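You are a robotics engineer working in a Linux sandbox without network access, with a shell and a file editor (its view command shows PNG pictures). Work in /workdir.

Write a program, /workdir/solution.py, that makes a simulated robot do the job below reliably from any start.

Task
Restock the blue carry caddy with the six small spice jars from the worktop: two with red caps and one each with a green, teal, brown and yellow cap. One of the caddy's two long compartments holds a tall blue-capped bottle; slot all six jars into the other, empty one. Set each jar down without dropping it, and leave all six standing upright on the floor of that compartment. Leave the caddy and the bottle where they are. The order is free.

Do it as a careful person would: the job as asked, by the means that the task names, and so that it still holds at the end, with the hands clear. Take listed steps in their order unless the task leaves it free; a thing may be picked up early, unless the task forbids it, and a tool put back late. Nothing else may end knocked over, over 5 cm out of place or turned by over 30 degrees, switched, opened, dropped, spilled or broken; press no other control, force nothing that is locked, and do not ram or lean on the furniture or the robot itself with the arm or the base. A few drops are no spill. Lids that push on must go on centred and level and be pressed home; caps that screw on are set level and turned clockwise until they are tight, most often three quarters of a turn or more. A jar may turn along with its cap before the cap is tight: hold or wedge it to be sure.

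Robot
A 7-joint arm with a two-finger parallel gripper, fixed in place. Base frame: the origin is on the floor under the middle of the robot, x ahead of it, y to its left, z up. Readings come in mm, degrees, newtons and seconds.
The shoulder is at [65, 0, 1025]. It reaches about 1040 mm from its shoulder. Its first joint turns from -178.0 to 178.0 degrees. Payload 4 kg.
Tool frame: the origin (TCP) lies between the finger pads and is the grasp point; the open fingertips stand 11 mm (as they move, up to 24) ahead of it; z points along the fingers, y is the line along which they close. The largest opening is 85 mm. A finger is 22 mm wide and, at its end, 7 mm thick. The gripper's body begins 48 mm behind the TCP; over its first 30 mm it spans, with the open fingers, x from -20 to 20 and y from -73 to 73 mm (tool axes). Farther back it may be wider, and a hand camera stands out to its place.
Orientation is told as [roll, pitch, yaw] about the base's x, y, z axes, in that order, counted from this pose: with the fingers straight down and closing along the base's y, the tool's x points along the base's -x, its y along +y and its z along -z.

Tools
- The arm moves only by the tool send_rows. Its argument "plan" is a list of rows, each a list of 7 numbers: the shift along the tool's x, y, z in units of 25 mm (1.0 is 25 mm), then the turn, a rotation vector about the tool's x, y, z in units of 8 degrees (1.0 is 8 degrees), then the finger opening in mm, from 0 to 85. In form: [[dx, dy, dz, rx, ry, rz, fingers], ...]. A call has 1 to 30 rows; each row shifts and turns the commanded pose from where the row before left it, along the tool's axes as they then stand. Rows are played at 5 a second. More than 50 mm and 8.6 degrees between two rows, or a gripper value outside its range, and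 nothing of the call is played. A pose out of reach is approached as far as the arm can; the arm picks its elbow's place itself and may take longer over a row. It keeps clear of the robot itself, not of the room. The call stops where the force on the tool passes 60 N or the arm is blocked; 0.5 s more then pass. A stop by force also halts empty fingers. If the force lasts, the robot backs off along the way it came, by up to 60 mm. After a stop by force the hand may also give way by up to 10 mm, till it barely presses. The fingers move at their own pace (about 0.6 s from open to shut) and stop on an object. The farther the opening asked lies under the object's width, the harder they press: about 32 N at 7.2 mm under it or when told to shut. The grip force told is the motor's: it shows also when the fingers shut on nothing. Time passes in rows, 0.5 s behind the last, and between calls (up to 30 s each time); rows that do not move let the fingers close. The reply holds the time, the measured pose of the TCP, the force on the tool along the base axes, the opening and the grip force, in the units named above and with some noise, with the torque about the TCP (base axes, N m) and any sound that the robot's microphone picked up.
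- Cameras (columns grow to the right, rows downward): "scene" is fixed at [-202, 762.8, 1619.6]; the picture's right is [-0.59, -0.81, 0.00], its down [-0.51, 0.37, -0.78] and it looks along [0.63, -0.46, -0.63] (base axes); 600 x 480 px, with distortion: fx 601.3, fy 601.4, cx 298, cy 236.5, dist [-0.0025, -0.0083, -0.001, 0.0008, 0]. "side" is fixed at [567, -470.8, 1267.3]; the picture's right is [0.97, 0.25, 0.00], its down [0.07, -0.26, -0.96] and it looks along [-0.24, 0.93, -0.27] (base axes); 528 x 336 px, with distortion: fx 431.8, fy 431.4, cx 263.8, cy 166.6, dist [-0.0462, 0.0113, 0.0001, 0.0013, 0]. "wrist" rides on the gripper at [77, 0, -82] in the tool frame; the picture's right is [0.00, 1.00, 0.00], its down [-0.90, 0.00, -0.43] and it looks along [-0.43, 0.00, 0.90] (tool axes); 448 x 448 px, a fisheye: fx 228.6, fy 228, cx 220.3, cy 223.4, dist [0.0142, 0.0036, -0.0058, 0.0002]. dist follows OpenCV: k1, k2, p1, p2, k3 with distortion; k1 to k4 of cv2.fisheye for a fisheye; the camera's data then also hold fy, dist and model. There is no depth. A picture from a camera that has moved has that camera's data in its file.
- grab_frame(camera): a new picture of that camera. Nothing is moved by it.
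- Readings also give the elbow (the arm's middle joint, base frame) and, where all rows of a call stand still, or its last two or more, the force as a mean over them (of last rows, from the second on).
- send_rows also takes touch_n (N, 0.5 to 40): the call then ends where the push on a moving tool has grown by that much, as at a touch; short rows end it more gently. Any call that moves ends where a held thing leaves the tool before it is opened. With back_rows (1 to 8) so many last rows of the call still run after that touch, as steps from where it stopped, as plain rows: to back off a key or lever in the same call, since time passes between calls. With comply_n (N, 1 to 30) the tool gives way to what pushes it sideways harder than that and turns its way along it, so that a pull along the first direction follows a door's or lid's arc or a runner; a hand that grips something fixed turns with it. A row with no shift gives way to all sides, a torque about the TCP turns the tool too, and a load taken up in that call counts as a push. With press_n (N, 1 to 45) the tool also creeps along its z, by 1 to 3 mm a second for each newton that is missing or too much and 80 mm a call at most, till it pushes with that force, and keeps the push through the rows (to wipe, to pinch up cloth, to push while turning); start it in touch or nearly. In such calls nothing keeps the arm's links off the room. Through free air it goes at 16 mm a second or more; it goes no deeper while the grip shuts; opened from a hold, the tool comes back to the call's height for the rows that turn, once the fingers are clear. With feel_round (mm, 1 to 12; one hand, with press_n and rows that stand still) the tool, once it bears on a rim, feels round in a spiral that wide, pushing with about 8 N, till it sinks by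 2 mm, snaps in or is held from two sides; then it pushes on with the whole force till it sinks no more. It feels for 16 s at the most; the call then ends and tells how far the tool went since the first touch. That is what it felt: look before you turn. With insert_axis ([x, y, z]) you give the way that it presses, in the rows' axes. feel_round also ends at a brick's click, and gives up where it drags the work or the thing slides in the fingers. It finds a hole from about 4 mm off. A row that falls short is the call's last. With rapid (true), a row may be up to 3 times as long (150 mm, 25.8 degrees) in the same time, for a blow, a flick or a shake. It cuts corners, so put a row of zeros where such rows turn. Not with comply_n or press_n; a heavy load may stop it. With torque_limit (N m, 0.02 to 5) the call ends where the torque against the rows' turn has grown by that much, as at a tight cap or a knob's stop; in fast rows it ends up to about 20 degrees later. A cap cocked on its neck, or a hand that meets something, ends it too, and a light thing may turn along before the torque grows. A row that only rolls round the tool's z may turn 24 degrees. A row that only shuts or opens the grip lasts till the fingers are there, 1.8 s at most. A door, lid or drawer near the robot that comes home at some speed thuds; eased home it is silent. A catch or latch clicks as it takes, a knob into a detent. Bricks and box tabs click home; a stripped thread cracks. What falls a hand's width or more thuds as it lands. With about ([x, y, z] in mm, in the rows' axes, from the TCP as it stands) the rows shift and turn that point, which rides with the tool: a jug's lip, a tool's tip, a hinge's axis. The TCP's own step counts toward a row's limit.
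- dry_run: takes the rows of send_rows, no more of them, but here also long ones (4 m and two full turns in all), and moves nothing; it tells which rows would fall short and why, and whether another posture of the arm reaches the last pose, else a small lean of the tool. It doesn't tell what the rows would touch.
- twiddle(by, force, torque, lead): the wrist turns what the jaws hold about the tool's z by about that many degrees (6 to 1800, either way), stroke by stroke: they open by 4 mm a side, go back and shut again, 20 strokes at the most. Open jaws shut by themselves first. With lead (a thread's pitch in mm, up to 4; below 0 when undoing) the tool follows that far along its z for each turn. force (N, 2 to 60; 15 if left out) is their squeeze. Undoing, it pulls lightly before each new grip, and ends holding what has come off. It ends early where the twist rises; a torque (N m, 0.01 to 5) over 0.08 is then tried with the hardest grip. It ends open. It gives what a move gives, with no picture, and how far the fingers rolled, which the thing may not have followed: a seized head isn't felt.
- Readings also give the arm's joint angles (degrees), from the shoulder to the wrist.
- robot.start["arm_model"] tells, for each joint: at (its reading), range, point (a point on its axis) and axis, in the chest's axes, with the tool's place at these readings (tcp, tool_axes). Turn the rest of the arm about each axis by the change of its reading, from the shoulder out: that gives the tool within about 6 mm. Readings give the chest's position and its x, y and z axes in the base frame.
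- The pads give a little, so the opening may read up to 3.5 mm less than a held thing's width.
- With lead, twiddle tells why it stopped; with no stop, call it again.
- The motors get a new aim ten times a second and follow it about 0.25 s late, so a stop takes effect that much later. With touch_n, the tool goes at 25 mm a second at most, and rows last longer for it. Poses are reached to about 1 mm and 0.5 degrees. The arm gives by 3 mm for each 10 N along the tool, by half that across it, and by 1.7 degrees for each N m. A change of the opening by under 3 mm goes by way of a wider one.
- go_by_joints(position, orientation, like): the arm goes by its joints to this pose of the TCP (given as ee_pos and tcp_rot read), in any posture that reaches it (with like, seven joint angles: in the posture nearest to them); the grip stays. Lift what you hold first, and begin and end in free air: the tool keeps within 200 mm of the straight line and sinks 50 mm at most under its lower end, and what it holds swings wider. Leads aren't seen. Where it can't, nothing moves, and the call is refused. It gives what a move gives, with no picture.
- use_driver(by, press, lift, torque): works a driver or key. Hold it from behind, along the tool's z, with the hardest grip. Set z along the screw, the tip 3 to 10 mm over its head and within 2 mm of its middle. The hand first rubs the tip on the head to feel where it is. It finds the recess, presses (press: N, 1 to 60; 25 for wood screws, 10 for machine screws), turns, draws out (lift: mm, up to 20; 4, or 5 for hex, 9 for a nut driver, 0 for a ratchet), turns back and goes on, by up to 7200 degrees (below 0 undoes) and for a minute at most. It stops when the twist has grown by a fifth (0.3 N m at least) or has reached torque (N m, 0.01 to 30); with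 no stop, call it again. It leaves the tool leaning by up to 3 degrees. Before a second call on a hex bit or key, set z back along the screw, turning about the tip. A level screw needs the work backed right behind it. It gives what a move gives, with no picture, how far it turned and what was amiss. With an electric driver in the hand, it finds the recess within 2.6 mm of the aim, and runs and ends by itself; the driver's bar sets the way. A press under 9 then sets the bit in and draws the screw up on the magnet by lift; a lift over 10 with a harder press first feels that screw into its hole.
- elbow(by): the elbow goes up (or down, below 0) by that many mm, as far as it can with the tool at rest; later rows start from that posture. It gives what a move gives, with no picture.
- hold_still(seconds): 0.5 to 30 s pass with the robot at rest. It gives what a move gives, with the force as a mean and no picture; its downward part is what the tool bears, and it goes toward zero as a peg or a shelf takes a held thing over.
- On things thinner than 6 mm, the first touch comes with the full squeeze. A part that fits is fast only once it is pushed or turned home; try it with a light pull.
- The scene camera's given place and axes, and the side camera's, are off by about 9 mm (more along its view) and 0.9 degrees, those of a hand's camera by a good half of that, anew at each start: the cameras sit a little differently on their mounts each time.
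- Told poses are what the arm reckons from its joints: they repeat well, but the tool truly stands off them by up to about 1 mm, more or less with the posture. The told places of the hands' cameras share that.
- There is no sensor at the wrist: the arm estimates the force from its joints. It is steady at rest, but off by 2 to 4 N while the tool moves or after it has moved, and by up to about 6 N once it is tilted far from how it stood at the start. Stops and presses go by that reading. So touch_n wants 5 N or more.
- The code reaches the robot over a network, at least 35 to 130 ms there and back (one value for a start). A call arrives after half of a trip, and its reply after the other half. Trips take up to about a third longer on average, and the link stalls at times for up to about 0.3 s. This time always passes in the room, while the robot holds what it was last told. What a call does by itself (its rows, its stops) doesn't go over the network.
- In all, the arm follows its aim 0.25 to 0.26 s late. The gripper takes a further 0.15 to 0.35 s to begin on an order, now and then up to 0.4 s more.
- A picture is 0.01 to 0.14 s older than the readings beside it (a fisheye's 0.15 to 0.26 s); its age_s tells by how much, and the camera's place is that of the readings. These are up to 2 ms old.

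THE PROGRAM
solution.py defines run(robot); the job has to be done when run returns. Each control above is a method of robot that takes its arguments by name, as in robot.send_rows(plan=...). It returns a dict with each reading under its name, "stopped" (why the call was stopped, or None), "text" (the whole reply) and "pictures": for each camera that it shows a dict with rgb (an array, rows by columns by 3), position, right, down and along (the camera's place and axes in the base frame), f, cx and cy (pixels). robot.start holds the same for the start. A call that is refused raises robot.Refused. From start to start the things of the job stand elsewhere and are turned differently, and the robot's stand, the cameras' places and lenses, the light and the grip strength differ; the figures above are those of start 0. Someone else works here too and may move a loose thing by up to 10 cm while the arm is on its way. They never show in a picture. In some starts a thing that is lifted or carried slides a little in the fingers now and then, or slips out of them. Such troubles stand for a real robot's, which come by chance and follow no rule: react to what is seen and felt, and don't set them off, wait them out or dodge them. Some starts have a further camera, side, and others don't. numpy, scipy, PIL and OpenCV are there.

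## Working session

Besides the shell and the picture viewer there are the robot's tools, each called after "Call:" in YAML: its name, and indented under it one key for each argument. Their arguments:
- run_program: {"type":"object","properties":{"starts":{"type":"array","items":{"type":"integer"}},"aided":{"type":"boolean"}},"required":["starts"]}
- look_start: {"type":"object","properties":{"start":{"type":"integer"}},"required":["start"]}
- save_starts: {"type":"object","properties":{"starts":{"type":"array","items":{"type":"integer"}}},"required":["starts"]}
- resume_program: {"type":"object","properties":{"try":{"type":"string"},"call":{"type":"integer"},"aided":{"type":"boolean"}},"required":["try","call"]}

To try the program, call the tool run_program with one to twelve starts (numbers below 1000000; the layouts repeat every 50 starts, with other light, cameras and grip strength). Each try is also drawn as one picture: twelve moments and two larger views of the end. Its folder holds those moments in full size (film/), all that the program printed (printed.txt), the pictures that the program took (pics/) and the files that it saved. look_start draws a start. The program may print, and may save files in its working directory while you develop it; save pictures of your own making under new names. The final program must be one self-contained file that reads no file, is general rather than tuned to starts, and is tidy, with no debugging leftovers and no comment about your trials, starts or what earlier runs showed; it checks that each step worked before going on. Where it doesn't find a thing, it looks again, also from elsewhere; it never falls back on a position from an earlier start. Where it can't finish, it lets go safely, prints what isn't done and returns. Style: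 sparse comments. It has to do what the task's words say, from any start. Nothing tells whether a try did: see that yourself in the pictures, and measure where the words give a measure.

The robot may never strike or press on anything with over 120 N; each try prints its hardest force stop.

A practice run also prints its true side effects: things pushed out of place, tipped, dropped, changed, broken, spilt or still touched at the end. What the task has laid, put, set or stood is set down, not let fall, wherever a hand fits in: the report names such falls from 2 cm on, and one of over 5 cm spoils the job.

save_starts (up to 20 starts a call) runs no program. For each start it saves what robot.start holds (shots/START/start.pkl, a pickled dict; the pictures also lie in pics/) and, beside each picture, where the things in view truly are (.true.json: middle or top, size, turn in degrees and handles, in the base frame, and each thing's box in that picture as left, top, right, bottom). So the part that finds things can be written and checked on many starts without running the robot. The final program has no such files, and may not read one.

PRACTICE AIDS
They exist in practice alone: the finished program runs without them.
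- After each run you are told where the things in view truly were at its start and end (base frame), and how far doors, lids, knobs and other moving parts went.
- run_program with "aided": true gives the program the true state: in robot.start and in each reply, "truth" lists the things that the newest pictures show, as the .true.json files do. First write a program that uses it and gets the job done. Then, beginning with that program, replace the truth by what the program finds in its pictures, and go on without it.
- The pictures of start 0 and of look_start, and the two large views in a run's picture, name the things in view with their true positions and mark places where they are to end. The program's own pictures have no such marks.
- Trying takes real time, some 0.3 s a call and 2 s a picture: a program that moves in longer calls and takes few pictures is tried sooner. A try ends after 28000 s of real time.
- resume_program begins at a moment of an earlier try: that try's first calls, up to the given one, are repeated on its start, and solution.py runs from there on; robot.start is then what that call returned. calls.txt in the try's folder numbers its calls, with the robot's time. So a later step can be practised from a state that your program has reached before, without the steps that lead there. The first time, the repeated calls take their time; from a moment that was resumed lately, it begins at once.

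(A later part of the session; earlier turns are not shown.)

```bash
cd /workdir && cat src/e_job.py
```

```text
# ---------------------------------------------------------------- the job

PATIENCE = 5  # surveys in a row without progress before the job is given up
# azimuth off the jars' middle, hand twist, lean, radius
LOOKOUTS = [(8, 55, 20, 460), (8, 80, 20, 540), (-8, -55, 20, 460), (-8, -80, 20, 540), (0, 0, 0, 430),
            (25, 0, 20, 560), (-10, 0, 25, 580), (-35, 0, 10, 480), (-70, 0, 10, 480)]


class Job:
    def __init__(self, robot):
        self.arm = Arm(robot)
        self.worktop = USUAL_WORKTOP
        self.caddy = None
        self.loose, self.placed = [], []
        self.load = None  # the held jar, in the tool frame
        self.middle = None  # azimuth of the loose jars
        self.vacated = []  # where jars were taken from the worktop
        self.snags = []  # grips that did not work out

    def others(self, jar=None):
        return [j for j in self.loose + self.placed if j is not jar]

    def spot_of(self, point):
        return tuple(self.caddy.local(point)[:2])

    def in_caddy(self, jar):
        return outside(self.caddy.local(jar.top), RIM) < 0

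    def stowed(self, jar):
        return jar.standing and room_at(self.spot_of(jar.top), []) > -5

    # getting about

    def lookout(self, azimuth, twist=0, lean=10, radius=480, height=300):
        """A pose to look down from, drawn in until the arm reaches it with a bent elbow."""
        position = BASE * [1, 1, 0] + radius * heading(azimuth) + (self.worktop + height) * UP
        axes = hand_axes(azimuth + twist, lean)
        while posture(position, axes)[1] < 28:
            position -= 5 * heading(azimuth)
        return position, axes

    def over(self, point, twist=0):
        radius = np.clip(apart(point, BASE) - 20, 530, 610)
        return self.lookout(azimuth_of(point - BASE), twist, 25 + abs(twist) / 6, radius, 375 if self.load else 335)

    def beside(self, point, twist):
        radius = np.clip(apart(point, BASE), 420, 680)
        return self.lookout(azimuth_of(point - BASE), twist, np.interp(radius, (540, 680), (10, 30)), radius, 285)

    def room(self, pose):
        position, axes = pose
        points = hand_points(RELEASE if self.load else WIDE)
        if self.load:
            points = np.vstack([points, self.load.top - JAR_H * self.load.axis + JAR_R * ring(self.load.axis, 12)])
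        return gap_around(position + points @ axes.T, self.caddy, self.others())

    def route(self, pose):
        """The swing to a pose above the things: direct if that is clear, else up, level across and down."""
        start = self.arm.pose
        routes = [swing(start, pose)]
        if self.caddy is None:
            return routes[0]
        for extra in (0, 30, 60, 100):
            up, over = ((np.r_[p[:2], max(start[0][2], pose[0][2]) + extra], a) for p, a in (start, pose))
            route = swing(start, up, 4) + swing(up, over) + swing(over, pose, 4)
            if min(posture(*step)[1] for step in route) > 10:
                routes.append(route)
        enough = min(AMPLE, self.room(start), self.room(pose)) - 1
        gaps = [min(enough, *map(self.room, route)) for route in routes]
        if max(gaps) < min(enough, 4):
            raise FellShort("there is no free way")
        return routes[int(np.argmax(gaps))]

    def travel(self, pose):
        speed = 30.0 if self.load else 42.0
        try:
            self.arm.follow(self.route(pose), speed)
        except FellShort:
            self.unwind()
            self.arm.follow(self.route(pose), speed)

    def unwind(self):
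        """Go up, and then by the joints into an easy posture."""
        position, axes = self.arm.pose
        self.arm.rise(self.worktop + (350 if self.load else 300))
        lean = np.clip(lean_of(axes), 15, 45) if self.load else 15
        azimuth = np.clip(azimuth_of(position - BASE), 30, 60)
        self.arm.by_joints(self.lookout(azimuth, 0, lean, 440 + 4 * lean, 350 if self.load else 320))

    def view_from(self, pose):
        self.travel(pose)
        return self.arm.look()

    # finding things

    def find_caddy(self):
        """The caddy, and the views taken for it."""
        guess, views = self.caddy, []
        if guess is None:
            guess = rough_caddy([View(self.arm.robot.start["pictures"]["scene"])], self.worktop)
            self.unwind()
            views.append(self.arm.look())
            for azimuth in (0, 70, -45, -90):
                guess = rough_caddy(views, self.worktop) or guess
                if guess:
                    break
                views.append(self.view_from(self.lookout(azimuth, height=330)))
            else:
                raise Trouble("the caddy was not found")
        above = []
        for twist in (-35, 35, 0, -70, 70):
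            above.append(self.view_from(self.over(guess.origin, twist)))
            guess = rough_caddy(above + views * (len(above) < 2), self.worktop) or guess
            if len(above) > 1:
                caddy = fit(above, guess, LEVEL, UP, (12, 6, 3))
                if caddy.support > 0.2:
                    return self.turned_like_known(caddy) if self.caddy else face_empty_side(caddy, above), views + above
        raise Trouble("the caddy was not found")

    def turned_like_known(self, caddy):
        return Caddy(caddy.origin, caddy.axes * np.sign((caddy.axes * self.caddy.axes).sum(1))[:, None], caddy.support)

    def sight(self, views):
        return {view: standing_jars(view, self.worktop + JAR_H, view.eye, 450) for view in views}

    def look_from(self, poses, sightings):
        for pose in poses:
            with suppress(FellShort):
                sightings.update(self.sight([self.view_from(pose)]))

    def find_jars(self, sightings, poses):
        """Look from more of the poses, and then at likely spots, until all jars are found beyond doubt."""
        while True:
            sure = likeliest(agreed(sightings), 0.27)
            missing = set(missing_colours(sure))
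            if not missing:
                return sure
            if not poses:
                break
            self.look_from([poses.pop(0)], sightings)

        leads = [(jar.support - 0.65, jar) for jars in sightings.values() for jar in jars if jar.colour in missing]
        leads += lying_jars(sightings, self.worktop, missing)
        visited = list(sure)
        for _, lead in sorted(leads, key=lambda pair: -pair[0]):
            if (len(visited) < JARS + 2 and apart(lead.top, BASE) < REACH
                    and all(apart(lead.top, jar.top) > 35 for jar in visited)):
                visited.append(lead)
                self.look_from([self.beside(lead.top, twist) for twist in (-60, 60)], sightings)
        return likeliest([*agreed(sightings), *lying_jars(sightings, self.worktop, missing)], 0.22)

    def survey(self):
        """Find the caddy and the jars afresh; the first time, calibrate the hand camera on them."""
        caddy, views = self.find_caddy()
        sightings, first = self.sight(views), self.caddy is None
        if first:
            clear = [jar.top for jars in sightings.values() for jar in jars
                     if jar.support > 0.85 and apart(jar.top, BASE) < REACH]
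            self.middle = azimuth_of(np.mean(clear + [caddy.world([0, 350, 0])], 0) - BASE)
        else:
            self.caddy = caddy
        poses = [self.over(caddy.origin)] * bool(self.placed)
        poses += [self.lookout(self.middle + off, twist, lean, radius, 290) for off, twist, lean, radius in LOOKOUTS]
        fewest = 1 if len(self.placed) == JARS else 5
        self.look_from(poses[:fewest], sightings)
        if first:
            self.caddy = calibrate(sightings, self.arm.mount, likeliest(agreed(sightings), 0.16), caddy)
            self.worktop = self.caddy.origin[2]
            sightings = self.sight(sightings)
        jars = [fit(sightings, jar.moved(FLOOR_H * UP), LEVEL) if self.in_caddy(jar) else jar
                for jar in self.find_jars(sightings, poses[fewest:])]
        self.placed = [jar for jar in jars if self.stowed(jar)]
        self.loose = [jar for jar in jars if not self.stowed(jar)]

    def track(self, view, jar):
        """Update a jar's place from a view; False if it does not show there or nearby."""
        found = fit([view], jar, LEVEL, () if jar.standing else UP, (6, 3, 2) if jar.standing else (12, 6, 3, 2))
        if not confirmed(view, found):
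            nearby = standing_jars(view, jar.top[2], jar.top, 140, [jar.colour]) if jar.standing else []
            nearby = [j for j in nearby if j.support > 0.75 and confirmed(view, j)
                      and all(apart(j.top, other.top) > 30 for other in self.others(jar))]
            if not nearby:
                return False
            found = max(nearby, key=lambda j: j.support)
        jar.top, jar.axis = found.top, found.axis
        return True

    def follow_caddy(self):
        """Find the caddy again from above; its jars have gone along with it."""
        self.unwind()
        caddy = self.find_caddy()[0]
        for jar in self.placed:
            jar.top = caddy.world(self.caddy.local(jar.top))
        self.caddy = caddy

    def load_slid(self, view):
        """Check that the jar is still held, and follow it if it has slid in the fingers."""
        if not self.arm.holding:
            raise Trouble(f"the {self.load.colour} jar has slipped out")
        position, axes = self.arm.pose
        view = View(view.picture, view.mount)
        jar = Jar(self.load.colour, position + axes @ self.load.top, axes @ self.load.axis)
        seen = held_cap(view, jar, axes[:, 1])
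        if seen is None or np.linalg.norm((seen.top - jar.top) @ axes * [1, 0, 1]) < 4.5:
            return False
        self.load.top = (seen.top - position) @ axes * [1, 0, 1]
        return True

    # handling jars

    def take(self, jar, grip):
        """Home in on a jar, grip it at the pose `grip()` and lift it; False if it has moved, to plan anew."""
        arm, planned = self.arm, jar.top
        position, axes = grip()
        arm.opening = WIDE
        view = self.view_from((position + CARRY * UP, axes))
        hidden = not self.track(view, jar)
        if hidden:
            view = self.view_from(self.beside(jar.top, 60))
            if not self.track(view, jar):
                self.snags.append((position, axes))
                raise Trouble(f"the {jar.colour} jar is not in sight")
            self.travel((position + CARRY * UP, axes))
        for other in self.others(jar):
            if apart(other.top, jar.top) < 220 and support(view, other)[1] > 36:
                self.track(view, other)
        position, axes = grip()
        if apart(planned, jar.top) > 15 or clearance(position, axes, WIDE, self.caddy, self.others(jar)) < 1:
            return False

        if jar.standing:
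            arm.follow([(position + 45 * UP, axes)])
        elif not arm.feel((position + 45 * UP, axes), 5.0, 9.0):
            self.snags.append((position, axes))
            raise Trouble("the hand met something")
        view, planned = arm.look(), jar.top
        if not (self.track(view, jar) or hidden or jar.fill(view) > 0.6) or apart(planned, jar.top) > 10:
            self.snags.append((position, axes))
            raise Trouble(f"the {jar.colour} jar has moved")
        position, axes = grip()
        arm.play(arm.rows([(position + 35 * UP, axes)], 10.0, False))
        if not arm.feel((position, axes), 5.0, 9.0) and not arm.near((position, axes), 3):
            self.snags.append((position, axes))
            raise Trouble("the hand met something")
        arm.fingers(0)
        if not arm.holding:
            arm.fingers(WIDE)
            raise Trouble(f"the grip missed the {jar.colour} jar")
        position, axes = arm.pose
        self.load = Jar(jar.colour, (jar.top - position) @ axes * [1, 0, 1], jar.axis @ axes)
        self.loose.remove(jar)
        if jar.standing and not self.in_caddy(jar):
            self.vacated.append(jar.top)
        aside = from_under_rim(self.caddy, jar)
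        if hidden and not jar.standing and not aside.any():  # something overhangs its cap
            aside = -CAP_H * jar.axis
        if aside.any():
            arm.follow([(position + 2 * UP, axes), (position + 2 * UP + aside, axes)], 5.0)
        arm.follow([(position + aside + CARRY * UP, axes)], 25.0)
        return True

    def carrying(self, top, axes):
        """The pose that holds the jar at carrying height over its place."""
        return top * [1, 1, 0] + (self.worktop + CARRY + JAR_H) * UP - axes @ self.load.top, axes

    def release(self, jar):
        """Open and rise. If the jar has slid, the loosened fingers first sink past the cap's lower edge."""
        arm = self.arm
        position, axes = arm.pose
        slid = position[2] - grip_pose(jar.top, 0, lean_of(axes))[0][2]
        on_cap = arm.reply["opening"] < 2 * CAP_R + 2
        if on_cap and slid > 1.5:
            arm.fingers(2 * JAR_R)
            arm.feel((position - (slid + 1) * UP, axes), 2.5, 6.0)
        arm.fingers(RELEASE if on_cap else RELEASE + 5)
        arm.rise(position[2] + CARRY - FLOOR_H)

    def set_down(self, top, axes, axis=UP):
        """Lower the jar until it bears on the ground under `top`, let go and rise; returns the jar."""
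        arm = self.arm
        arm.feel((top - axes @ self.load.top + 30 * UP, axes), 5.0, 9.0)
        last = np.inf
        for _ in range(3):
            touched = not arm.feel((top - axes @ self.load.top - 22 * UP, axes), 2.5, 6.0)
            height = arm.pose[0][2]
            if not arm.holding or height > (top - axes @ self.load.top)[2] + 4:
                self.load_slid(arm.look())
            allowed = 20 if abs(height - last) < 1.5 else 6  # an early touch that repeats: the jar has slid
            if touched and height < (top - axes @ self.load.top)[2] + allowed:
                jar, self.load = Jar(self.load.colour, top, axis), None
                self.release(jar)
                return jar
            last = height
            arm.rise(height + 8)
        raise Trouble(f"the {self.load.colour} jar did not come to stand")

    def parking(self, lean, below, jars):
        """The best free place on the worktop for a jar held `below` its top: worth, place and azimuth."""
        options = [(-np.inf, None, None)]
        for top in self.vacated:
            if gap_around(np.array([top - 10 * UP, top - 80 * UP]), self.caddy, jars) > JAR_R + 15:
                held = top - (below - under_top(lean)) * UP
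                grips = best_grips(held, RELEASE, self.caddy, jars, [lean], self.snags)
                options += [(worth, top, azimuth) for worth, azimuth in grips.values()]
        return max(options, key=lambda option: option[0])

    def park(self):
        """Stand the held jar on the worktop."""
        lean = np.degrees(np.arctan2(self.load.axis[0], -self.load.axis[2]))
        _, top, azimuth = self.parking(lean, (self.load.top - GRIP_DEPTH * UP) @ self.load.axis, self.others())
        if top is None:
            raise Trouble("there is no place to stand the jar")
        axes = hand_axes(azimuth, lean)
        self.snags.append((top, axes))  # until it has worked
        self.travel(self.carrying(top, axes))
        self.loose.append(self.set_down(top, axes))
        self.snags.pop()

    def stand_up(self, jar):
        """Stand a fallen jar on the worktop, or lay it so that this can be done; False if it can't be gripped."""
        others = self.others(jar)
        parks = {lean: self.parking(lean, BODY_GRIP, others)[0] for lean in RIGHTING_LEANS}

        def worth(lying, lean):
            return grip_worth(*lying_grip_pose(lying, lean), WIDE, self.caddy, others, self.snags)

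        def righting(lying):
            return max((min(worth(lying, lean), parks[lean]) - 0.02 * abs(lean), lean) for lean in parks)

        best, lean = righting(jar)
        laid = None
        if not np.isfinite(best):
            amid = np.mean(self.vacated + [j.top for j in self.loose], 0)
            for place in lying_places(self.vacated, self.caddy, others):
                option = max((min(worth(jar, turning), worth(place, turning)), turning) for turning in TURNING_LEANS)
                value = option[0] + righting(place)[0] - 0.03 * apart(place.top, amid)
                if value > best:
                    best, lean, laid = value, option[1], place
        if np.isfinite(best) and self.take(jar, lambda: lying_grip_pose(jar, lean)):
            if laid:
                position, axes = lying_grip_pose(laid, lean)
                self.travel((position + CARRY * UP, axes))
                self.loose.append(self.set_down(laid.top, axes, laid.axis))
            else:
                self.park()
        return np.isfinite(best)

    def choose(self):
        """The next jar with its hand azimuth and lean, and its place in the caddy; None if there is none."""
        jars = [jar for jar in self.loose if jar.standing]
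        picks = [best_grips(jar.top, WIDE, self.caddy, self.others(jar), snags=self.snags) for jar in jars]
        blocked = [self.spot_of(point) for jar in self.loose for point in footprint(jar)]
        best = None
        for spot in spots_to_try([self.spot_of(jar.top) for jar in self.placed], blocked) if any(picks) else ():
            puts = best_grips(self.caddy.world([*spot, FLOOR_H + JAR_H]), RELEASE, self.caddy, self.others())
            for jar, pick in zip(jars, picks):
                for lean in pick.keys() & puts.keys():
                    worth = min(pick[lean][0], puts[lean][0])
                    score = worth + 0.1 * puts[lean][0] + 0.005 * apart(jar.top, BASE) - 0.01 * lean
                    if best is None or score > best[0]:
                        best = score, worth, jar, pick[lean][1], lean, spot
            if best and best[1] > 4:
                break
        return best and best[2:]

    def put(self, spot, lean):
        """Carry the jar to its place in the caddy, looking before the rim and again over the place."""
        arm, over_place, followed = self.arm, False, False
        for _ in range(5):
            top = self.caddy.world([*spot, FLOOR_H + JAR_H])
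            grips = best_grips(top, RELEASE, self.caddy, self.others(), [lean])
            if not grips:
                raise Trouble("there is no room for the hand in the caddy")
            pose = self.carrying(top, hand_axes(grips[lean][1], lean))
            if over_place:
                self.travel(pose)
            else:
                short = [step for step in self.route(pose) if outside(self.caddy.local(step[0]), RIM) > 40]
                if short:
                    self.travel(short[-1])
            view = arm.look()
            slid = self.load_slid(view)
            if not followed and support(view, self.caddy, 2)[0] < (0.65 if over_place else 0.45):
                self.follow_caddy()
                followed = True
            elif over_place and not slid:
                jar = self.set_down(top, pose[1])
                self.placed.append(jar)
                if not (self.track(arm.look(), jar) and self.stowed(jar)):
                    raise Trouble(f"the {jar.colour} jar is not seen standing in its place")
                return
            over_place = True
        raise Trouble("the jar keeps sliding in the fingers")

    def step(self):
        """Deal with one jar; False if none can be dealt with."""
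        if any(self.stand_up(jar) for jar in list(self.loose) if not jar.standing):
            return True
        choice = self.choose()
        if choice:
            jar, azimuth, lean, spot = choice
            if self.take(jar, lambda: grip_pose(jar.top, azimuth, lean)):
                self.put(spot, lean)
        return bool(choice)

    def clear_hand(self):
        """Get the hand empty and above the things."""
        arm = self.arm
        if not arm.holding:
            self.load = None
        arm.rise(self.worktop + CARRY + JAR_H + 10)
        if self.load:
            self.park()
        arm.fingers(WIDE)

    def let_go(self):
        """Last resort: lower a jar that is still held until it touches, and open there."""
        arm = self.arm
        if arm.holding:
            position, axes = arm.pose
            if not arm.feel((np.r_[position[:2], self.worktop + JAR_R], axes), 2.5, 6.0):
                arm.fingers(RELEASE)
        arm.rise(self.worktop + 300)

    def work(self):
        most = fruitless = 0
        while fruitless < PATIENCE:
            try:
                if self.caddy:
                    self.clear_hand()
                self.survey()
                if not missing_colours(self.placed):
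                    return True
                for _ in range(20):
                    if not (self.loose and self.step()):
                        self.snags.clear()
                        break
            except Trouble as trouble:
                print(f"{trouble}; looking again")
            fruitless = 0 if len(self.placed) > most else fruitless + 1
            most = max(most, len(self.placed))
        return False


def run(robot):
    job = Job(robot)
    if job.work():
        print("All six jars stand in the caddy.")
        return
    try:
        job.let_go()
    except Trouble as trouble:
        print(trouble)
    missing = missing_colours(job.placed)
    print(f"Not done: the jars with these caps are not in the caddy: {', '.join(missing)}." if missing
          else "All six jars were set in the caddy, but the last look did not confirm it.")
```

```bash
cd /workdir && ls runs/030_start49/pics | sed -n 1,200p | tr '\n' ' '; echo; cat dv3.py; sed -n 78,88p runs/030_start49/calls.txt; head -5 runs/030_start49/calls.txt
```

```text
000_scene.json 000_scene.png 000_side.json 000_side.png 000_wrist.json 000_wrist.png 005_wrist.json 005_wrist.png 007_wrist.json 007_wrist.png 010_wrist.json 010_wrist.png 012_wrist.json 012_wrist.png 015_wrist.json 015_wrist.png 018_wrist.json 018_wrist.png 020_wrist.json 020_wrist.png 023_wrist.json 023_wrist.png 026_wrist.json 026_wrist.png 028_wrist.json 028_wrist.png 036_wrist.json 036_wrist.png 038_wrist.json 038_wrist.png 045_wrist.json 045_wrist.png 048_wrist.json 048_wrist.png 050_wrist.json 050_wrist.png 058_wrist.json 058_wrist.png 060_wrist.json 060_wrist.png 067_wrist.json 067_wrist.png 069_wrist.json 069_wrist.png 072_wrist.json 072_wrist.png 079_wrist.json 079_wrist.png 081_wrist.json 081_wrist.png 088_wrist.json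 088_wrist.png 091_wrist.json 091_wrist.png 093_wrist.json 093_wrist.png 100_wrist.json 100_wrist.png 102_wrist.json 102_wrist.png 108_wrist.json 108_wrist.png 111_wrist.json 111_wrist.png 113_wrist.json 113_wrist.png 120_wrist.json 120_wrist.png 126_wrist.json 126_wrist.png 128_wrist.json 128_wrist.png 140_wrist.json 140_wrist.png 142_wrist.json 142_wrist.png 145_wrist.json 145_wrist.png 147_wrist.json 147_wrist.png 149_wrist.json 149_wrist.png 152_wrist.json 152_wrist.png 154_wrist.json 154_wrist.png 156_wrist.json 156_wrist.png 158_wrist.json 158_wrist.png 165_wrist.json 165_wrist.png 167_wrist.json 167_wrist.png 173_wrist.json 173_wrist.png 175_wrist.json 175_wrist.png 177_wrist.json 177_wrist.png 184_wrist.json 184_wrist.png 186_wrist.json 186_wrist.png 192_wrist.json 192_wrist.png 196_wrist.json 196_wrist.png 199_wrist.json 199_wrist.png 201_wrist.json 201_wrist.png 
from dv import *
import json,glob,os
def picviews(run,mount,opening=lambda i:85):
    out=[]
    for p in sorted(glob.glob(f'/workdir/runs/{run}/pics/*_wrist.png'))[1:]:
        d=json.load(open(p[:-3]+'json')); d=d.get('camera',d) if isinstance(d.get('camera'),dict) else d
        d['rgb']=cv2.imread(p)[:,:,::-1]
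        for k in('position','right','down','along'): d[k]=np.array(d[k],float)
        y=d['right']; z=0.9017*d['along']-0.4324*d['down']; x=np.cross(y,z)
        A=np.stack([x,y,z],1); pos=d['position']-A@[77,0,-82]
        i=int(os.path.basename(p)[:3])
        reply=dict(ee_pos=pos,tcp_rot=Rotation.from_matrix(A@np.diag([-1.,1,-1])).as_euler('xyz',degrees=True),opening=opening(i))
        v=View(d,mount,reply); v.i=i; v.reply=reply; out.append(v)
    return out
def calib(V,mount):
    S={v:standing_jars(v,1013,v.eye,450) for v in V}
    c=fit(V[1:3],rough_caddy(V[1:3],910),LEVEL,UP,(12,6,3))
    return calibrate(V,mount,likeliest(agreed(S),0.16),face_empty_side(c,V[1:3]))
78 157.6 s send_rows
79 157.7 s grab_frame
80 161.0 s send_rows
81 161.1 s grab_frame
82 166.4 s send_rows
83 170.0 s send_rows
84 171.1 s send_rows
85 173.5 s send_rows
86 173.6 s grab_frame
87 179.9 s send_rows
88 179.9 s grab_frame
1 1.8 s send_rows
2 8.9 s go_by_joints
3 9.6 s send_rows
4 9.7 s grab_frame
5 13.3 s send_rows
```

```bash
cd /workdir && cat src/a_head.py src/b_*.py
```

```text
"""Stand six spice jars in the empty compartment of the carry caddy.

Lengths are in mm and angles in degrees, in the robot's base frame unless noted.
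"""
from contextlib import suppress
from dataclasses import dataclass, field
from functools import lru_cache

import cv2
import numpy as np
from scipy.ndimage import map_coordinates
from scipy.optimize import least_squares
from scipy.spatial.transform import Rotation

UP = np.array([0.0, 0.0, 1.0])
USUAL_WORKTOP = 910.0  # only seeds the measurement of the real height

CAPS = {"red": 2, "green": 1, "teal": 1, "brown": 1, "yellow": 1}
JARS = sum(CAPS.values())
# hue, hue tolerance, least chroma
COLOURS = {"red": (0, 11, 30), "brown": (22, 11, 12), "yellow": (50, 16, 40),
           "green": (132, 30, 12), "teal": (-174, 18, 18), "blue": (-138, 17, 10)}
JAR_H, JAR_R, CAP_H, CAP_R = 103.0, 21.5, 18.0, 19.5

# Caddy frame: u along the divider, v towards the empty compartment, z up from the worktop.
RIM = (180.0, 130.0, 30.0)  # half length, half width, corner radius
FLOOR = (160.0, 110.0, 18.0)
RIM_H, FLOOR_H, HANDLE_H, BOTTLE_H, DIVIDER, TAPER = 115.0, 4.0, 211.0, 240.0, 6.0, 17.0
SLOTS = [(121, 48), (60, 54), (-1, 38), (-88, 38), (-51, 77), (-126, 76)]

BASE, UPPER_ARM, FOREARM, WRIST_TO_TCP = np.array([60.0, 0.0, 1025.0]), 420.8, 314.4, 309.5
REACH = 900.0
GRIP_DEPTH, TIP_DEPTH = 10.0, 22.8  # the gripped point and the gripping fingertips, ahead of the TCP
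CAP_GRIP = 26.5  # fingertips end this far under a jar's top, where they can't catch on the cap's lower edge
BODY_GRIP = 36.0  # a fallen jar is gripped this far from its top
WIDE, RELEASE = 58.0, 47.0


def unit(v):
    return v / np.linalg.norm(v, axis=-1, keepdims=True)


def turn(vector):
    return Rotation.from_rotvec(np.radians(vector)).as_matrix()


def heading(azimuth):
    return np.array([np.cos(np.radians(azimuth)), np.sin(np.radians(azimuth)), 0.0])


def azimuth_of(v):
    return np.degrees(np.arctan2(v[1], v[0]))


def wrap(angle):
    return (angle + 180) % 360 - 180


def apart(a, b):
    return np.hypot(a[0] - b[0], a[1] - b[1])


def angle_between(axes, other):
    return np.degrees(Rotation.from_matrix(axes.T @ other).magnitude())


def hand_axes(azimuth, lean):
    """Fingers leaning from straight down towards `azimuth`, with the camera uppermost."""
    c, s = np.cos(np.radians(lean)), np.sin(np.radians(lean))
    return turn(azimuth * UP) @ np.array([[c, 0, s], [0, -1, 0], [s, 0, -c]])


def lean_of(axes):
    return np.degrees(np.arctan2(np.hypot(*axes[:2, 2]), -axes[2, 2]))


def tool_pose(reply):
    rpy = Rotation.from_euler("xyz", reply["tcp_rot"], degrees=True).as_matrix()
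    return np.array(reply["ee_pos"], float), rpy @ np.diag([-1.0, 1.0, -1.0])


def slab(outline, half_width, step):
    """Points on a y-z outline drawn out along x."""
    corners = np.array(outline, float)
    edge = np.vstack([np.linspace(a, b, int(np.linalg.norm(b - a) / step) + 1, endpoint=False)
                      for a, b in zip(corners, np.roll(corners, -1, 0))])
    return np.array([[x, y, z] for y, z in edge for x in (-half_width, 0, half_width)])


@lru_cache(maxsize=None)
def hand_parts(opening):
    """Surface points of the hand's convex parts in the tool frame; the first seven show in its camera."""
    y = opening / 2
    swing = np.arcsin((y - 5.6) / 57.5)
    z = 57.5 * np.cos(swing) - 44
    ky, kz = 30.6 + 31.8 * np.cos(0.57 - swing), -83.5 + 31.8 * np.sin(0.57 - swing)
    finger = [slab([(y, z + 11), (y + 7.5, z + 11), (y + 8, z - 27), (y, z - 27)], 11, 4),
              slab([(y + 2, z - 27), (y + 10, z - 25), (y + 28, z - 34), (y + 32, z - 40),
                    (ky + 6, kz), (ky, kz - 6), (ky - 6, kz), (y + 18, z - 42)], 13.5, 8),
              slab([(y + 2, z - 33), (y + 8, z - 27), (y + 14, z - 33), (20, -80), (7, -75)], 19.5, 8)]
    palm = slab([(-20, -62), (20, -62), (40, -85), (38, -105), (-38, -105), (-40, -85)], 16, 10)
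    boxes = [slab([(-w, near), (w, near), (w, far), (-w, far)], half, 14) + [x, 0, 0]
             for x, half, w, near, far in ((-42, 13, 22, -83, -124), (81, 16, 15, -82, -115),
                                           (57, 23, 48, -135, -162))]
    wrist = np.array([r * heading(a) - d * UP for a in range(0, 360, 18)
                      for d, r in ((100, 38), (125, 38), (150, 39), (190, 40), (240, 42), (290, 48), (340, 48))])
    return finger + [part * [1, -1, 1] for part in finger] + [palm] + boxes + [wrist]


# ---------------------------------------------------------------- seeing

class View:
    """A picture with its geometry. `mount` holds the camera's shift and turn off its told place."""

    def __init__(self, picture, mount=None, reply=None):
        self.picture = picture
        self.mount = np.zeros(6) if mount is None else mount
        rgb = picture["rgb"].astype(np.float32)
        self.free = np.zeros(rgb.shape[:2], np.uint8)
        self.free[3:-3, 3:-3] = 1
        if picture["model"] == "fisheye":
            rows, cols = np.indices(self.free.shape)
            self.free[np.hypot(cols - picture["cx"], rows - picture["cy"]) > 1.04 * picture["f"]] = 0
        if reply is not None:
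            self.mask_hand(reply)
        rgb /= self.white(rgb[self.free > 0][::7])
        self.light = rgb.mean(2)
        self.chroma = rgb[..., 0] - (rgb[..., 1] + rgb[..., 2]) / 2 + 0.866j * (rgb[..., 1] - rgb[..., 2])
        self.masks = {}

    @staticmethod
    def white(pixels):
        white = np.ones(3, np.float32)
        pixels = pixels[(pixels.max(1) < 250) & (pixels.min(1) > 50)]
        for spread in (0.5, 0.25, 0.15):
            balanced = pixels / white
            grey = pixels[np.ptp(balanced, axis=1) < spread * balanced.max(1)]
            if len(grey) > 50:
                white = np.median(grey / grey.mean(1, keepdims=True), 0)
        return white

    def mask_hand(self, reply):
        position, axes = tool_pose(reply)
        hand = np.zeros_like(self.free)
        for part in hand_parts(round(reply["opening"]))[:7]:
            pixels = self.project(position + part @ axes.T)
            cv2.fillConvexPoly(hand, cv2.convexHull(np.round(pixels).astype(np.int32)), 1)
        size = 9 if self.mount.any() else 25
        self.free[cv2.dilate(hand, np.ones((size, size), np.uint8)) > 0] = 0

    def frame(self):
        axes = np.array([self.picture[k] for k in ("right", "down", "along")], float)
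        return self.picture["position"] + self.mount[:3] @ axes, turn(self.mount[3:]).T @ axes

    @property
    def eye(self):
        return self.frame()[0]

    def project(self, points):
        eye, axes = self.frame()
        x, y, z = np.moveaxis((points - eye) @ axes.T, -1, 0)
        p, k = self.picture, self.picture["dist"]
        if p["model"] == "fisheye":
            r = np.hypot(x, y) + 1e-9
            t = np.minimum(np.arctan2(r, z), 1.6)
            scale = t * (1 + k[0] * t**2 + k[1] * t**4 + k[2] * t**6 + k[3] * t**8) / r
            x, y = x * scale, y * scale
        else:
            x, y = (np.clip(c / np.maximum(z, 1e-3), -1.5, 1.5) for c in (x, y))
            r2 = x * x + y * y
            scale = 1 + r2 * (k[0] + r2 * (k[1] + r2 * k[4]))
            x, y = (x * scale + 2 * k[2] * x * y + k[3] * (r2 + 2 * x * x),
                    y * scale + 2 * k[3] * x * y + k[2] * (r2 + 2 * y * y))
        return np.stack([p["f"] * x + p["cx"], p["fy"] * y + p["cy"]], -1)

    def sees(self, pixels):
        return sample(self.free, pixels, order=0) > 0

    def colour(self, name):
        if name not in self.masks:
            hue, tolerance, least = COLOURS[name]
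            c = cv2.blur(self.chroma.real, (3, 3)) + 1j * cv2.blur(self.chroma.imag, (3, 3))
            off = np.abs(wrap(np.degrees(np.angle(c)) - hue))
            self.masks[name] = ((off < tolerance) & (np.abs(c) > np.maximum(least, 0.16 * self.light))
                                ).astype(np.float32)
        return self.masks[name]

    def edges(self, colour, points, tangents, outward, reach):
        """Where `colour` ends near each outline point: pixels, image normals, (visible, found)."""
        pixels = self.project(points)
        along = self.project(points + 0.1 * tangents) - pixels
        normals = unit(np.stack([along[:, 1], -along[:, 0]], 1) + 1e-12)
        normals *= np.where(((self.project(points + 0.1 * outward) - pixels) * normals).sum(1) < 0, -1, 1)[:, None]
        steps = np.arange(-reach - 2, reach + 2.01, 0.25)
        line = pixels[:, None] + normals[:, None] * steps[:, None]
        c = sample(self.chroma, line) * np.exp(-1j * np.radians(COLOURS[colour][0]))
        likeness = np.maximum(c.real - 1.7 * np.abs(c.imag), 0)
        drop, steps = likeness[:, :-8] - likeness[:, 8:], steps[4:-4]
        near = np.abs(steps - steps[drop.argmax(1)][:, None]) < 2
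        change = np.abs(c[:, :-8] - c[:, 8:]) * near
        weight = np.maximum(change - 0.6 * change.max(1, keepdims=True), 0) + 1e-9
        shift = (weight * steps).sum(1) / weight.sum(1)
        visible = self.sees(pixels) & self.sees(pixels + 2 * normals) & self.sees(pixels - 2 * normals)
        found = visible & (drop.max(1) > 0.35 * COLOURS[colour][2])
        return pixels + normals * shift[:, None], normals, visible, found


def sample(image, pixels, order=1):
    return map_coordinates(image, [pixels[..., 1], pixels[..., 0]], order=order)


def ring(axis, count):
    first = unit(np.cross(axis, [0.0, 0.0, 1.0] if abs(axis[2]) < 0.7 else [1.0, 0.0, 0.0]))
    angles = np.arange(count)[:, None] * 2 * np.pi / count
    return np.cos(angles) * first + np.sin(angles) * np.cross(axis, first)


def rounded_outline(size, step=10):
    """Points and outward normals of a rounded rectangle."""
    a, b, r = size
    corners = np.array([[a - r, b - r, 0], [r - a, b - r, 0], [r - a, r - b, 0], [a - r, r - b, 0]])
    points, normals = [], []
    for i, corner in enumerate(corners):
        following = corners[(i + 1) % 4]
        side = np.linspace(corner, following, int(np.linalg.norm(following - corner) / step))
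        for centre, angle in [(corner, t) for t in (18, 36, 54, 72)] + [(c, 90) for c in side]:
            normals.append(heading(90 * i + angle))
            points.append(centre + r * normals[-1])
    return np.array(points), np.array(normals)


def over_handle(points):
    """Distance beyond the edge of the divider and its handle, within their plane."""
    height = points[:, 2] - HANDLE_H
    return np.maximum(height, 0.63 * height + 0.78 * (np.abs(points[:, 0]) - 102))


@dataclass(eq=False)
class Jar:
    colour: str
    top: np.ndarray  # middle of the cap's top face
    axis: np.ndarray = field(default_factory=UP.copy)
    support: float = 0.0

    @property
    def origin(self):
        return self.top

    @property
    def standing(self):
        return self.axis[2] > 0.7

    def moved(self, shift, twist=(0.0, 0.0, 0.0)):
        return Jar(self.colour, self.top + shift, turn(twist) @ self.axis)

    def outline(self, eye):
        """Points of the cap's outline, where else each may show, their tangents and outward directions."""
        around = ring(self.axis, 48)
        side_shows = ((eye - self.top - CAP_R * around) * around).sum(1) > 0
        steepness = unit(eye - self.top) @ self.axis
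        upper, lower = around[side_shows != (steepness > 0)], around[side_shows]
        flank = around[side_shows != np.roll(side_shows, 1)].repeat(0 if self.standing else 4, 0)
        depths = np.resize([4, 7, 11, 14], len(flank))
        # the cap's edges are rounded, the upper one more so
        points = self.top + np.vstack([upper * (CAP_R - 1.0), lower * (CAP_R - 0.5) - CAP_H * self.axis,
                                       flank * CAP_R - np.outer(depths, self.axis)])
        others = points.copy()
        if steepness > 0.8:  # the side may be so dark that the colour ends at the top face
            others[len(upper):len(upper) + len(lower)] = self.top + lower * (CAP_R - 1.0)
        tangents = np.vstack([np.cross(self.axis, upper), np.cross(self.axis, lower), 0 * flank + self.axis])
        facing = 0.5 if steepness > 0 else 20.0
        return points, others, tangents, np.vstack([upper + facing * self.axis, lower - facing * self.axis, flank])

    def fill(self, view):
        """Share of the cap's outline that is filled with its colour."""
        points = self.outline(view.eye)[0]
        middle = self.top - CAP_H / 2 * self.axis
        pixels = view.project(np.vstack([middle + k * (points - middle) for k in (0.35, 0.65, 0.85)]))
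        seen = view.sees(pixels)
        return sample(view.colour(self.colour), pixels)[seen].mean() if seen.any() else 0.0


@dataclass(eq=False)
class Caddy:
    origin: np.ndarray
    axes: np.ndarray  # rows u, v, z
    support: float = 0.0
    colour = "blue"

    def local(self, points):
        return (points - self.origin) @ self.axes.T

    def world(self, points):
        return self.origin + np.asarray(points, float) @ self.axes

    def moved(self, shift, twist):
        return Caddy(self.origin + shift, self.axes @ turn(twist).T)

    def outline(self, eye):
        """The rim, or the wall's foot where the wall shows, without what the handle hides."""
        eye = self.local(eye)
        points, outward = rounded_outline(RIM)
        wall_shows = ((eye - points - RIM_H * UP) * (RIM_H * outward - TAPER * UP)).sum(1) > 0
        points += np.where(wall_shows[:, None], -TAPER * outward, RIM_H * UP)
        share = -points[:, 1] / (eye[1] - points[:, 1] + 1e-9)
        shown = (share < 0) | (share > 1) | (over_handle(points + share[:, None] * (eye - points)) > 15)
        points, outward = points[shown], outward[shown] @ self.axes
        return self.world(points), self.world(points), np.cross(UP, outward), outward


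class Outline:
    """The edge points found for one thing in one view."""

    def __init__(self, view, thing, reach):
        points, others, tangents, outward = thing.outline(view.eye)
        pixels, normals, visible, found = view.edges(thing.colour, points, tangents, outward, reach)
        if (points != others).any():
            second = view.edges(thing.colour, others, tangents, outward, reach)[0]
            better = (np.linalg.norm(second - view.project(others), axis=1)
                      < np.linalg.norm(pixels - view.project(points), axis=1))[:, None]
            points, pixels = np.where(better, others, points), np.where(better, second, pixels)
        self.view, self.origin, self.visible = view, thing.origin, int(visible.sum())
        self.offsets, self.pixels, self.normals = points[found] - thing.origin, pixels[found], normals[found]

    def errors(self, shift=0.0, twist=(0.0, 0.0, 0.0)):
        points = self.origin + shift + self.offsets @ turn(twist).T
        return ((self.view.project(points) - self.pixels) * self.normals).sum(1)


def support(view, thing, within=1.1):
    """Share of the visible outline that lies on an edge of the thing's colour, and its count of points."""
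    outline = Outline(view, thing, within + 0.9)
    return (np.abs(outline.errors()) < within).sum() / max(outline.visible, 16), outline.visible


def fit(views, thing, shifts, twists=(), reaches=(6, 3, 2)):
    """Slide the thing along `shifts` and turn it about `twists` until its outline meets the edges."""
    shifts, twists = np.reshape(shifts, (-1, 3)), np.reshape(twists, (-1, 3))
    n = len(shifts)
    for reach in reaches:
        outlines = [Outline(view, thing, reach) for view in views]

        def errors(x):
            return np.concatenate([o.errors(x[:n] @ shifts, x[n:] @ twists) for o in outlines] + [0.03 * x])

        x = least_squares(errors, np.zeros(n + len(twists)), loss="cauchy", f_scale=reach / 4, max_nfev=20).x
        thing = thing.moved(x[:n] @ shifts, x[n:] @ twists)
    thing.support = max(support(view, thing)[0] for view in views)
    return thing


LEVEL = np.eye(3)[:2]


def plan_grid(centre, half, step, height):
    xs = np.arange(-half, half + step / 2, step)
    x, y = np.meshgrid(centre[0] + xs, centre[1] + xs)
    return np.stack([x, y, np.full_like(x, height)], -1)


def disc(radius):
    xs = np.arange(-int(radius), int(radius) + 1)
    inside = (np.hypot(*np.meshgrid(xs, xs)) <= radius).astype(np.float32)
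    return inside / inside.sum()


def colour_peaks(view, centre, half, height, colours, count=6):
    """Cap-sized patches of each colour in a level square."""
    step = 3.0
    grid = plan_grid(centre, half, step, height)
    pixels = view.project(grid)
    seen = view.sees(pixels)
    for colour in colours:
        patch = sample(view.colour(colour), pixels) * seen
        score = cv2.filter2D(patch, -1, disc(17 / step)) - 0.5 * cv2.filter2D(patch, -1, disc(36 / step))
        for _ in range(count):
            row, col = np.unravel_index(score.argmax(), score.shape)
            if score[row, col] < 0.3:
                break
            yield colour, grid[row, col]
            cv2.circle(score, (int(col), int(row)), int(30 / step), 0, -1)


def standing_jars(view, height, centre, half, colours=CAPS):
    """Caps that show as level discs of the right size with their tops at `height`."""
    jars = []
    for colour, point in colour_peaks(view, centre, half, height - CAP_H / 2, colours):
        jar = fit([view], Jar(colour, point + CAP_H / 2 * UP), LEVEL)
        if jar.support > 0.55 and jar.fill(view) > 0.5 and all(apart(jar.top, j.top) > 25 for j in jars):
            jars.append(jar)
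    return jars


def body_contrast(views, jar):
    """How much a fallen jar's body stands out from the ground on both its sides, in the median of the views."""
    points = (jar.top - np.arange(34, 96, 4)[:, None, None] * jar.axis
              + np.array([-31, -13, 13, 31])[:, None] * np.cross(UP, jar.axis))
    shades = []
    for view in sorted(views, key=lambda view: np.linalg.norm(view.eye - jar.top)):
        pixels = view.project(points)
        if len(shades) < 7 and view.sees(pixels).mean() > 0.9:
            chroma = 2 * sample(view.chroma, pixels)
            shades.append(np.stack([sample(view.light, pixels), chroma.real, chroma.imag], -1))
    if not shades:
        return 0.0
    shade = np.median(shades, 0)
    left, right, across = np.linalg.norm(shade[:, [0, 2, 0]] - shade[:, [1, 3, 3]], axis=2).mean(0)
    return min(0.4, (left + right - across) / (2 * shade[..., 0].mean()))


def lying_jars(views, worktop, colours):
    """Caps on their sides that several views agree on, each with its worth."""
    peaks = [(view, *peak) for view in views
             for peak in colour_peaks(view, view.eye, 450, worktop + JAR_R, colours, 14)]
    groups = [[(view, p) for view, c, p in peaks if c == colour and apart(p, point) < 14] for _, colour, point in peaks]
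    tried = []
    for (_, colour, _), group in sorted(zip(peaks, groups), key=lambda pair: -len(pair[1])):
        point = np.mean([p for _, p in group], 0)
        if len(group) > 1 and apart(point, BASE) < REACH and all(apart(point, p) > 25 for p in tried):
            tried.append(point)
            near = sorted((view for view, _ in group), key=lambda view: np.linalg.norm(view.eye - point))[:5]
            jars = [fit(near, Jar(colour, point + CAP_H / 2 * heading(yaw), heading(yaw)), LEVEL, UP)
                    for yaw in range(0, 360, 30)]
            worths = [sum(support(view, jar)[0] - 0.45 for view in near) / max(len(near), 3) for jar in jars]
            yield max(worths), jars[int(np.argmax([w + body_contrast(views, jar) for w, jar in zip(worths, jars)]))]


def confirmed(view, jar):
    """Whether a close view shows a cap here; a standing jar's must have the size that its distance calls for."""
    if not jar.standing:
        return jar.support > 0.3 and jar.support + jar.fill(view) > 0.95
    if jar.support < 0.55 or jar.fill(view) < 0.3:
        return False
    freed = fit([view], jar, np.eye(3), reaches=(3,))
    return np.linalg.norm(freed.top - jar.top) < 0.09 * np.linalg.norm(view.eye - jar.top)


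def held_cap(view, jar, closing):
    """Where a held jar's cap shows, or None. A slide straight down is the likeliest."""
    sideways, reaches = np.cross(closing, jar.axis), (12, 6, 3, 2)
    down = [fit([view], jar.moved(-d * jar.axis), [jar.axis, closing], reaches=reaches) for d in (0, 9, 18)]
    free = [fit([view], jar.moved(d * sideways - 5 * jar.axis), np.eye(3), reaches=reaches) for d in (-8, 0, 8)]
    best = max(down + free, key=lambda j: j.support + 0.1 * (j in down))
    return best if best.support > 0.4 and best.fill(view) > 0.15 else None


def agreed(sightings):
    """The standing jars that several views agree on, each with its worth. `sightings` lists each view's jars."""
    for jar in sum(sightings.values(), []):
        same = {view: j for view, jars in sightings.items() for j in jars
                if j.colour == jar.colour and apart(j.top, jar.top) < 22}
        if len(same) > 1:
            shown = {view: support(view, jar)[1] for view in sightings}
            worth = sum((j.support - 0.5) * shown[view] for view, j in same.items()) / max(sum(shown.values()), 96)
            yield worth, Jar(jar.colour, np.median([j.top for j in same.values()], 0))


def likeliest(candidates, least):
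    """The best candidates within reach, no more of a colour than the job has."""
    jars = []
    for worth, jar in sorted(candidates, key=lambda pair: -pair[0]):
        if (worth > least and apart(jar.top, BASE) < REACH and all(apart(jar.top, j.top) > 35 for j in jars)
                and sum(j.colour == jar.colour for j in jars) < CAPS[jar.colour]):
            jars.append(jar)
    return jars


def missing_colours(jars):
    return [colour for colour, count in CAPS.items() for _ in range(count - sum(j.colour == colour for j in jars))]


def rough_caddy(views, worktop):
    """The rim-sized rectangle that is most surely blue in all views, or None."""
    step = 8.0
    grid = plan_grid((0, 0), 1200, step, worktop + RIM_H)
    votes = np.zeros(grid.shape[:2], np.float32)
    for view in views:
        pixels = view.project(grid)
        votes += view.sees(pixels) * (1.5 * sample(view.colour("blue"), pixels) - 0.5) / len(views)
    patch = plan_grid((0, 0), 28 * step, step, 0)
    best = (0.2, None)
    for yaw in range(0, 180, 5):
        axes = turn(yaw * UP).T
        inside = (np.abs(patch @ axes.T)[..., :2] <= RIM[:2]).all(-1).astype(np.float32)
        score = cv2.filter2D(votes, -1, inside / inside.sum(), borderType=cv2.BORDER_CONSTANT)
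        if score.max() > best[0]:
            best = score.max(), Caddy(grid.reshape(-1, 3)[score.argmax()] - RIM_H * UP, axes)
    return best[1]


def face_empty_side(caddy, views):
    """Turn the caddy's frame so that v points away from the bottle, whose glass shows grey amid the blue."""
    spots = np.array([[u, v, z] for u in range(-120, 121, 8) for v in range(35, 90, 8) for z in (130, 170)])
    glass = []
    for side in (1, -1):
        points = caddy.world(spots * [1, side, 1])
        grey = []
        for view in views:
            pixels = view.project(points)
            sight = points - view.eye
            at_rim = caddy.local(view.eye + sight * ((caddy.origin[2] + RIM_H - view.eye[2]) / sight[:, 2])[:, None])
            valid = view.sees(pixels) & (outside(at_rim, RIM) < -15) & (at_rim[:, 1] * side > 0)
            grey.extend(1 - sample(view.colour("blue"), pixels)[valid])
        glass.append(np.sum(grey) / (len(grey) + 50))
    u, v, _ = caddy.axes
    v = v if glass[0] < glass[1] else -v
    return Caddy(caddy.origin, np.array([u if u @ (caddy.origin - BASE) > 0 else -u, v, UP]), caddy.support)


def calibrate(views, mount, jars, caddy):
    """Adjust the camera's mount, the worktop's height and all places together; returns the caddy."""
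    things = jars + [caddy]
    above = sorted(views, key=lambda view: apart(view.eye, caddy.origin))[:2]
    for reach in (7, 4, 2):
        outlines = [(i, Outline(view, thing, reach)) for i, thing in enumerate(things)
                    for view in (views if i < len(jars) else above)]
        outlines = [(i, o) for i, o in outlines if len(o.pixels) > max(0.6 * o.visible, 20)]

        def motion(x, i):
            return np.array([x[8 + 2 * i], x[9 + 2 * i], x[6]]), x[7] * UP * (i == len(jars))

        def errors(x):
            mount[:] = x[:6]
            priors = x * np.r_[[0.15] * 3, [1.5] * 3, [0.01] * (len(x) - 6)]
            return np.concatenate([o.errors(*motion(x, i)) for i, o in outlines] + [priors])

        x = least_squares(errors, np.r_[mount, np.zeros(2 + 2 * len(things))],
                          loss="cauchy", f_scale=reach / 4, max_nfev=25).x
        mount[:] = x[:6]
        things = [thing.moved(*motion(x, i)) for i, thing in enumerate(things)]
    return things[-1]
```

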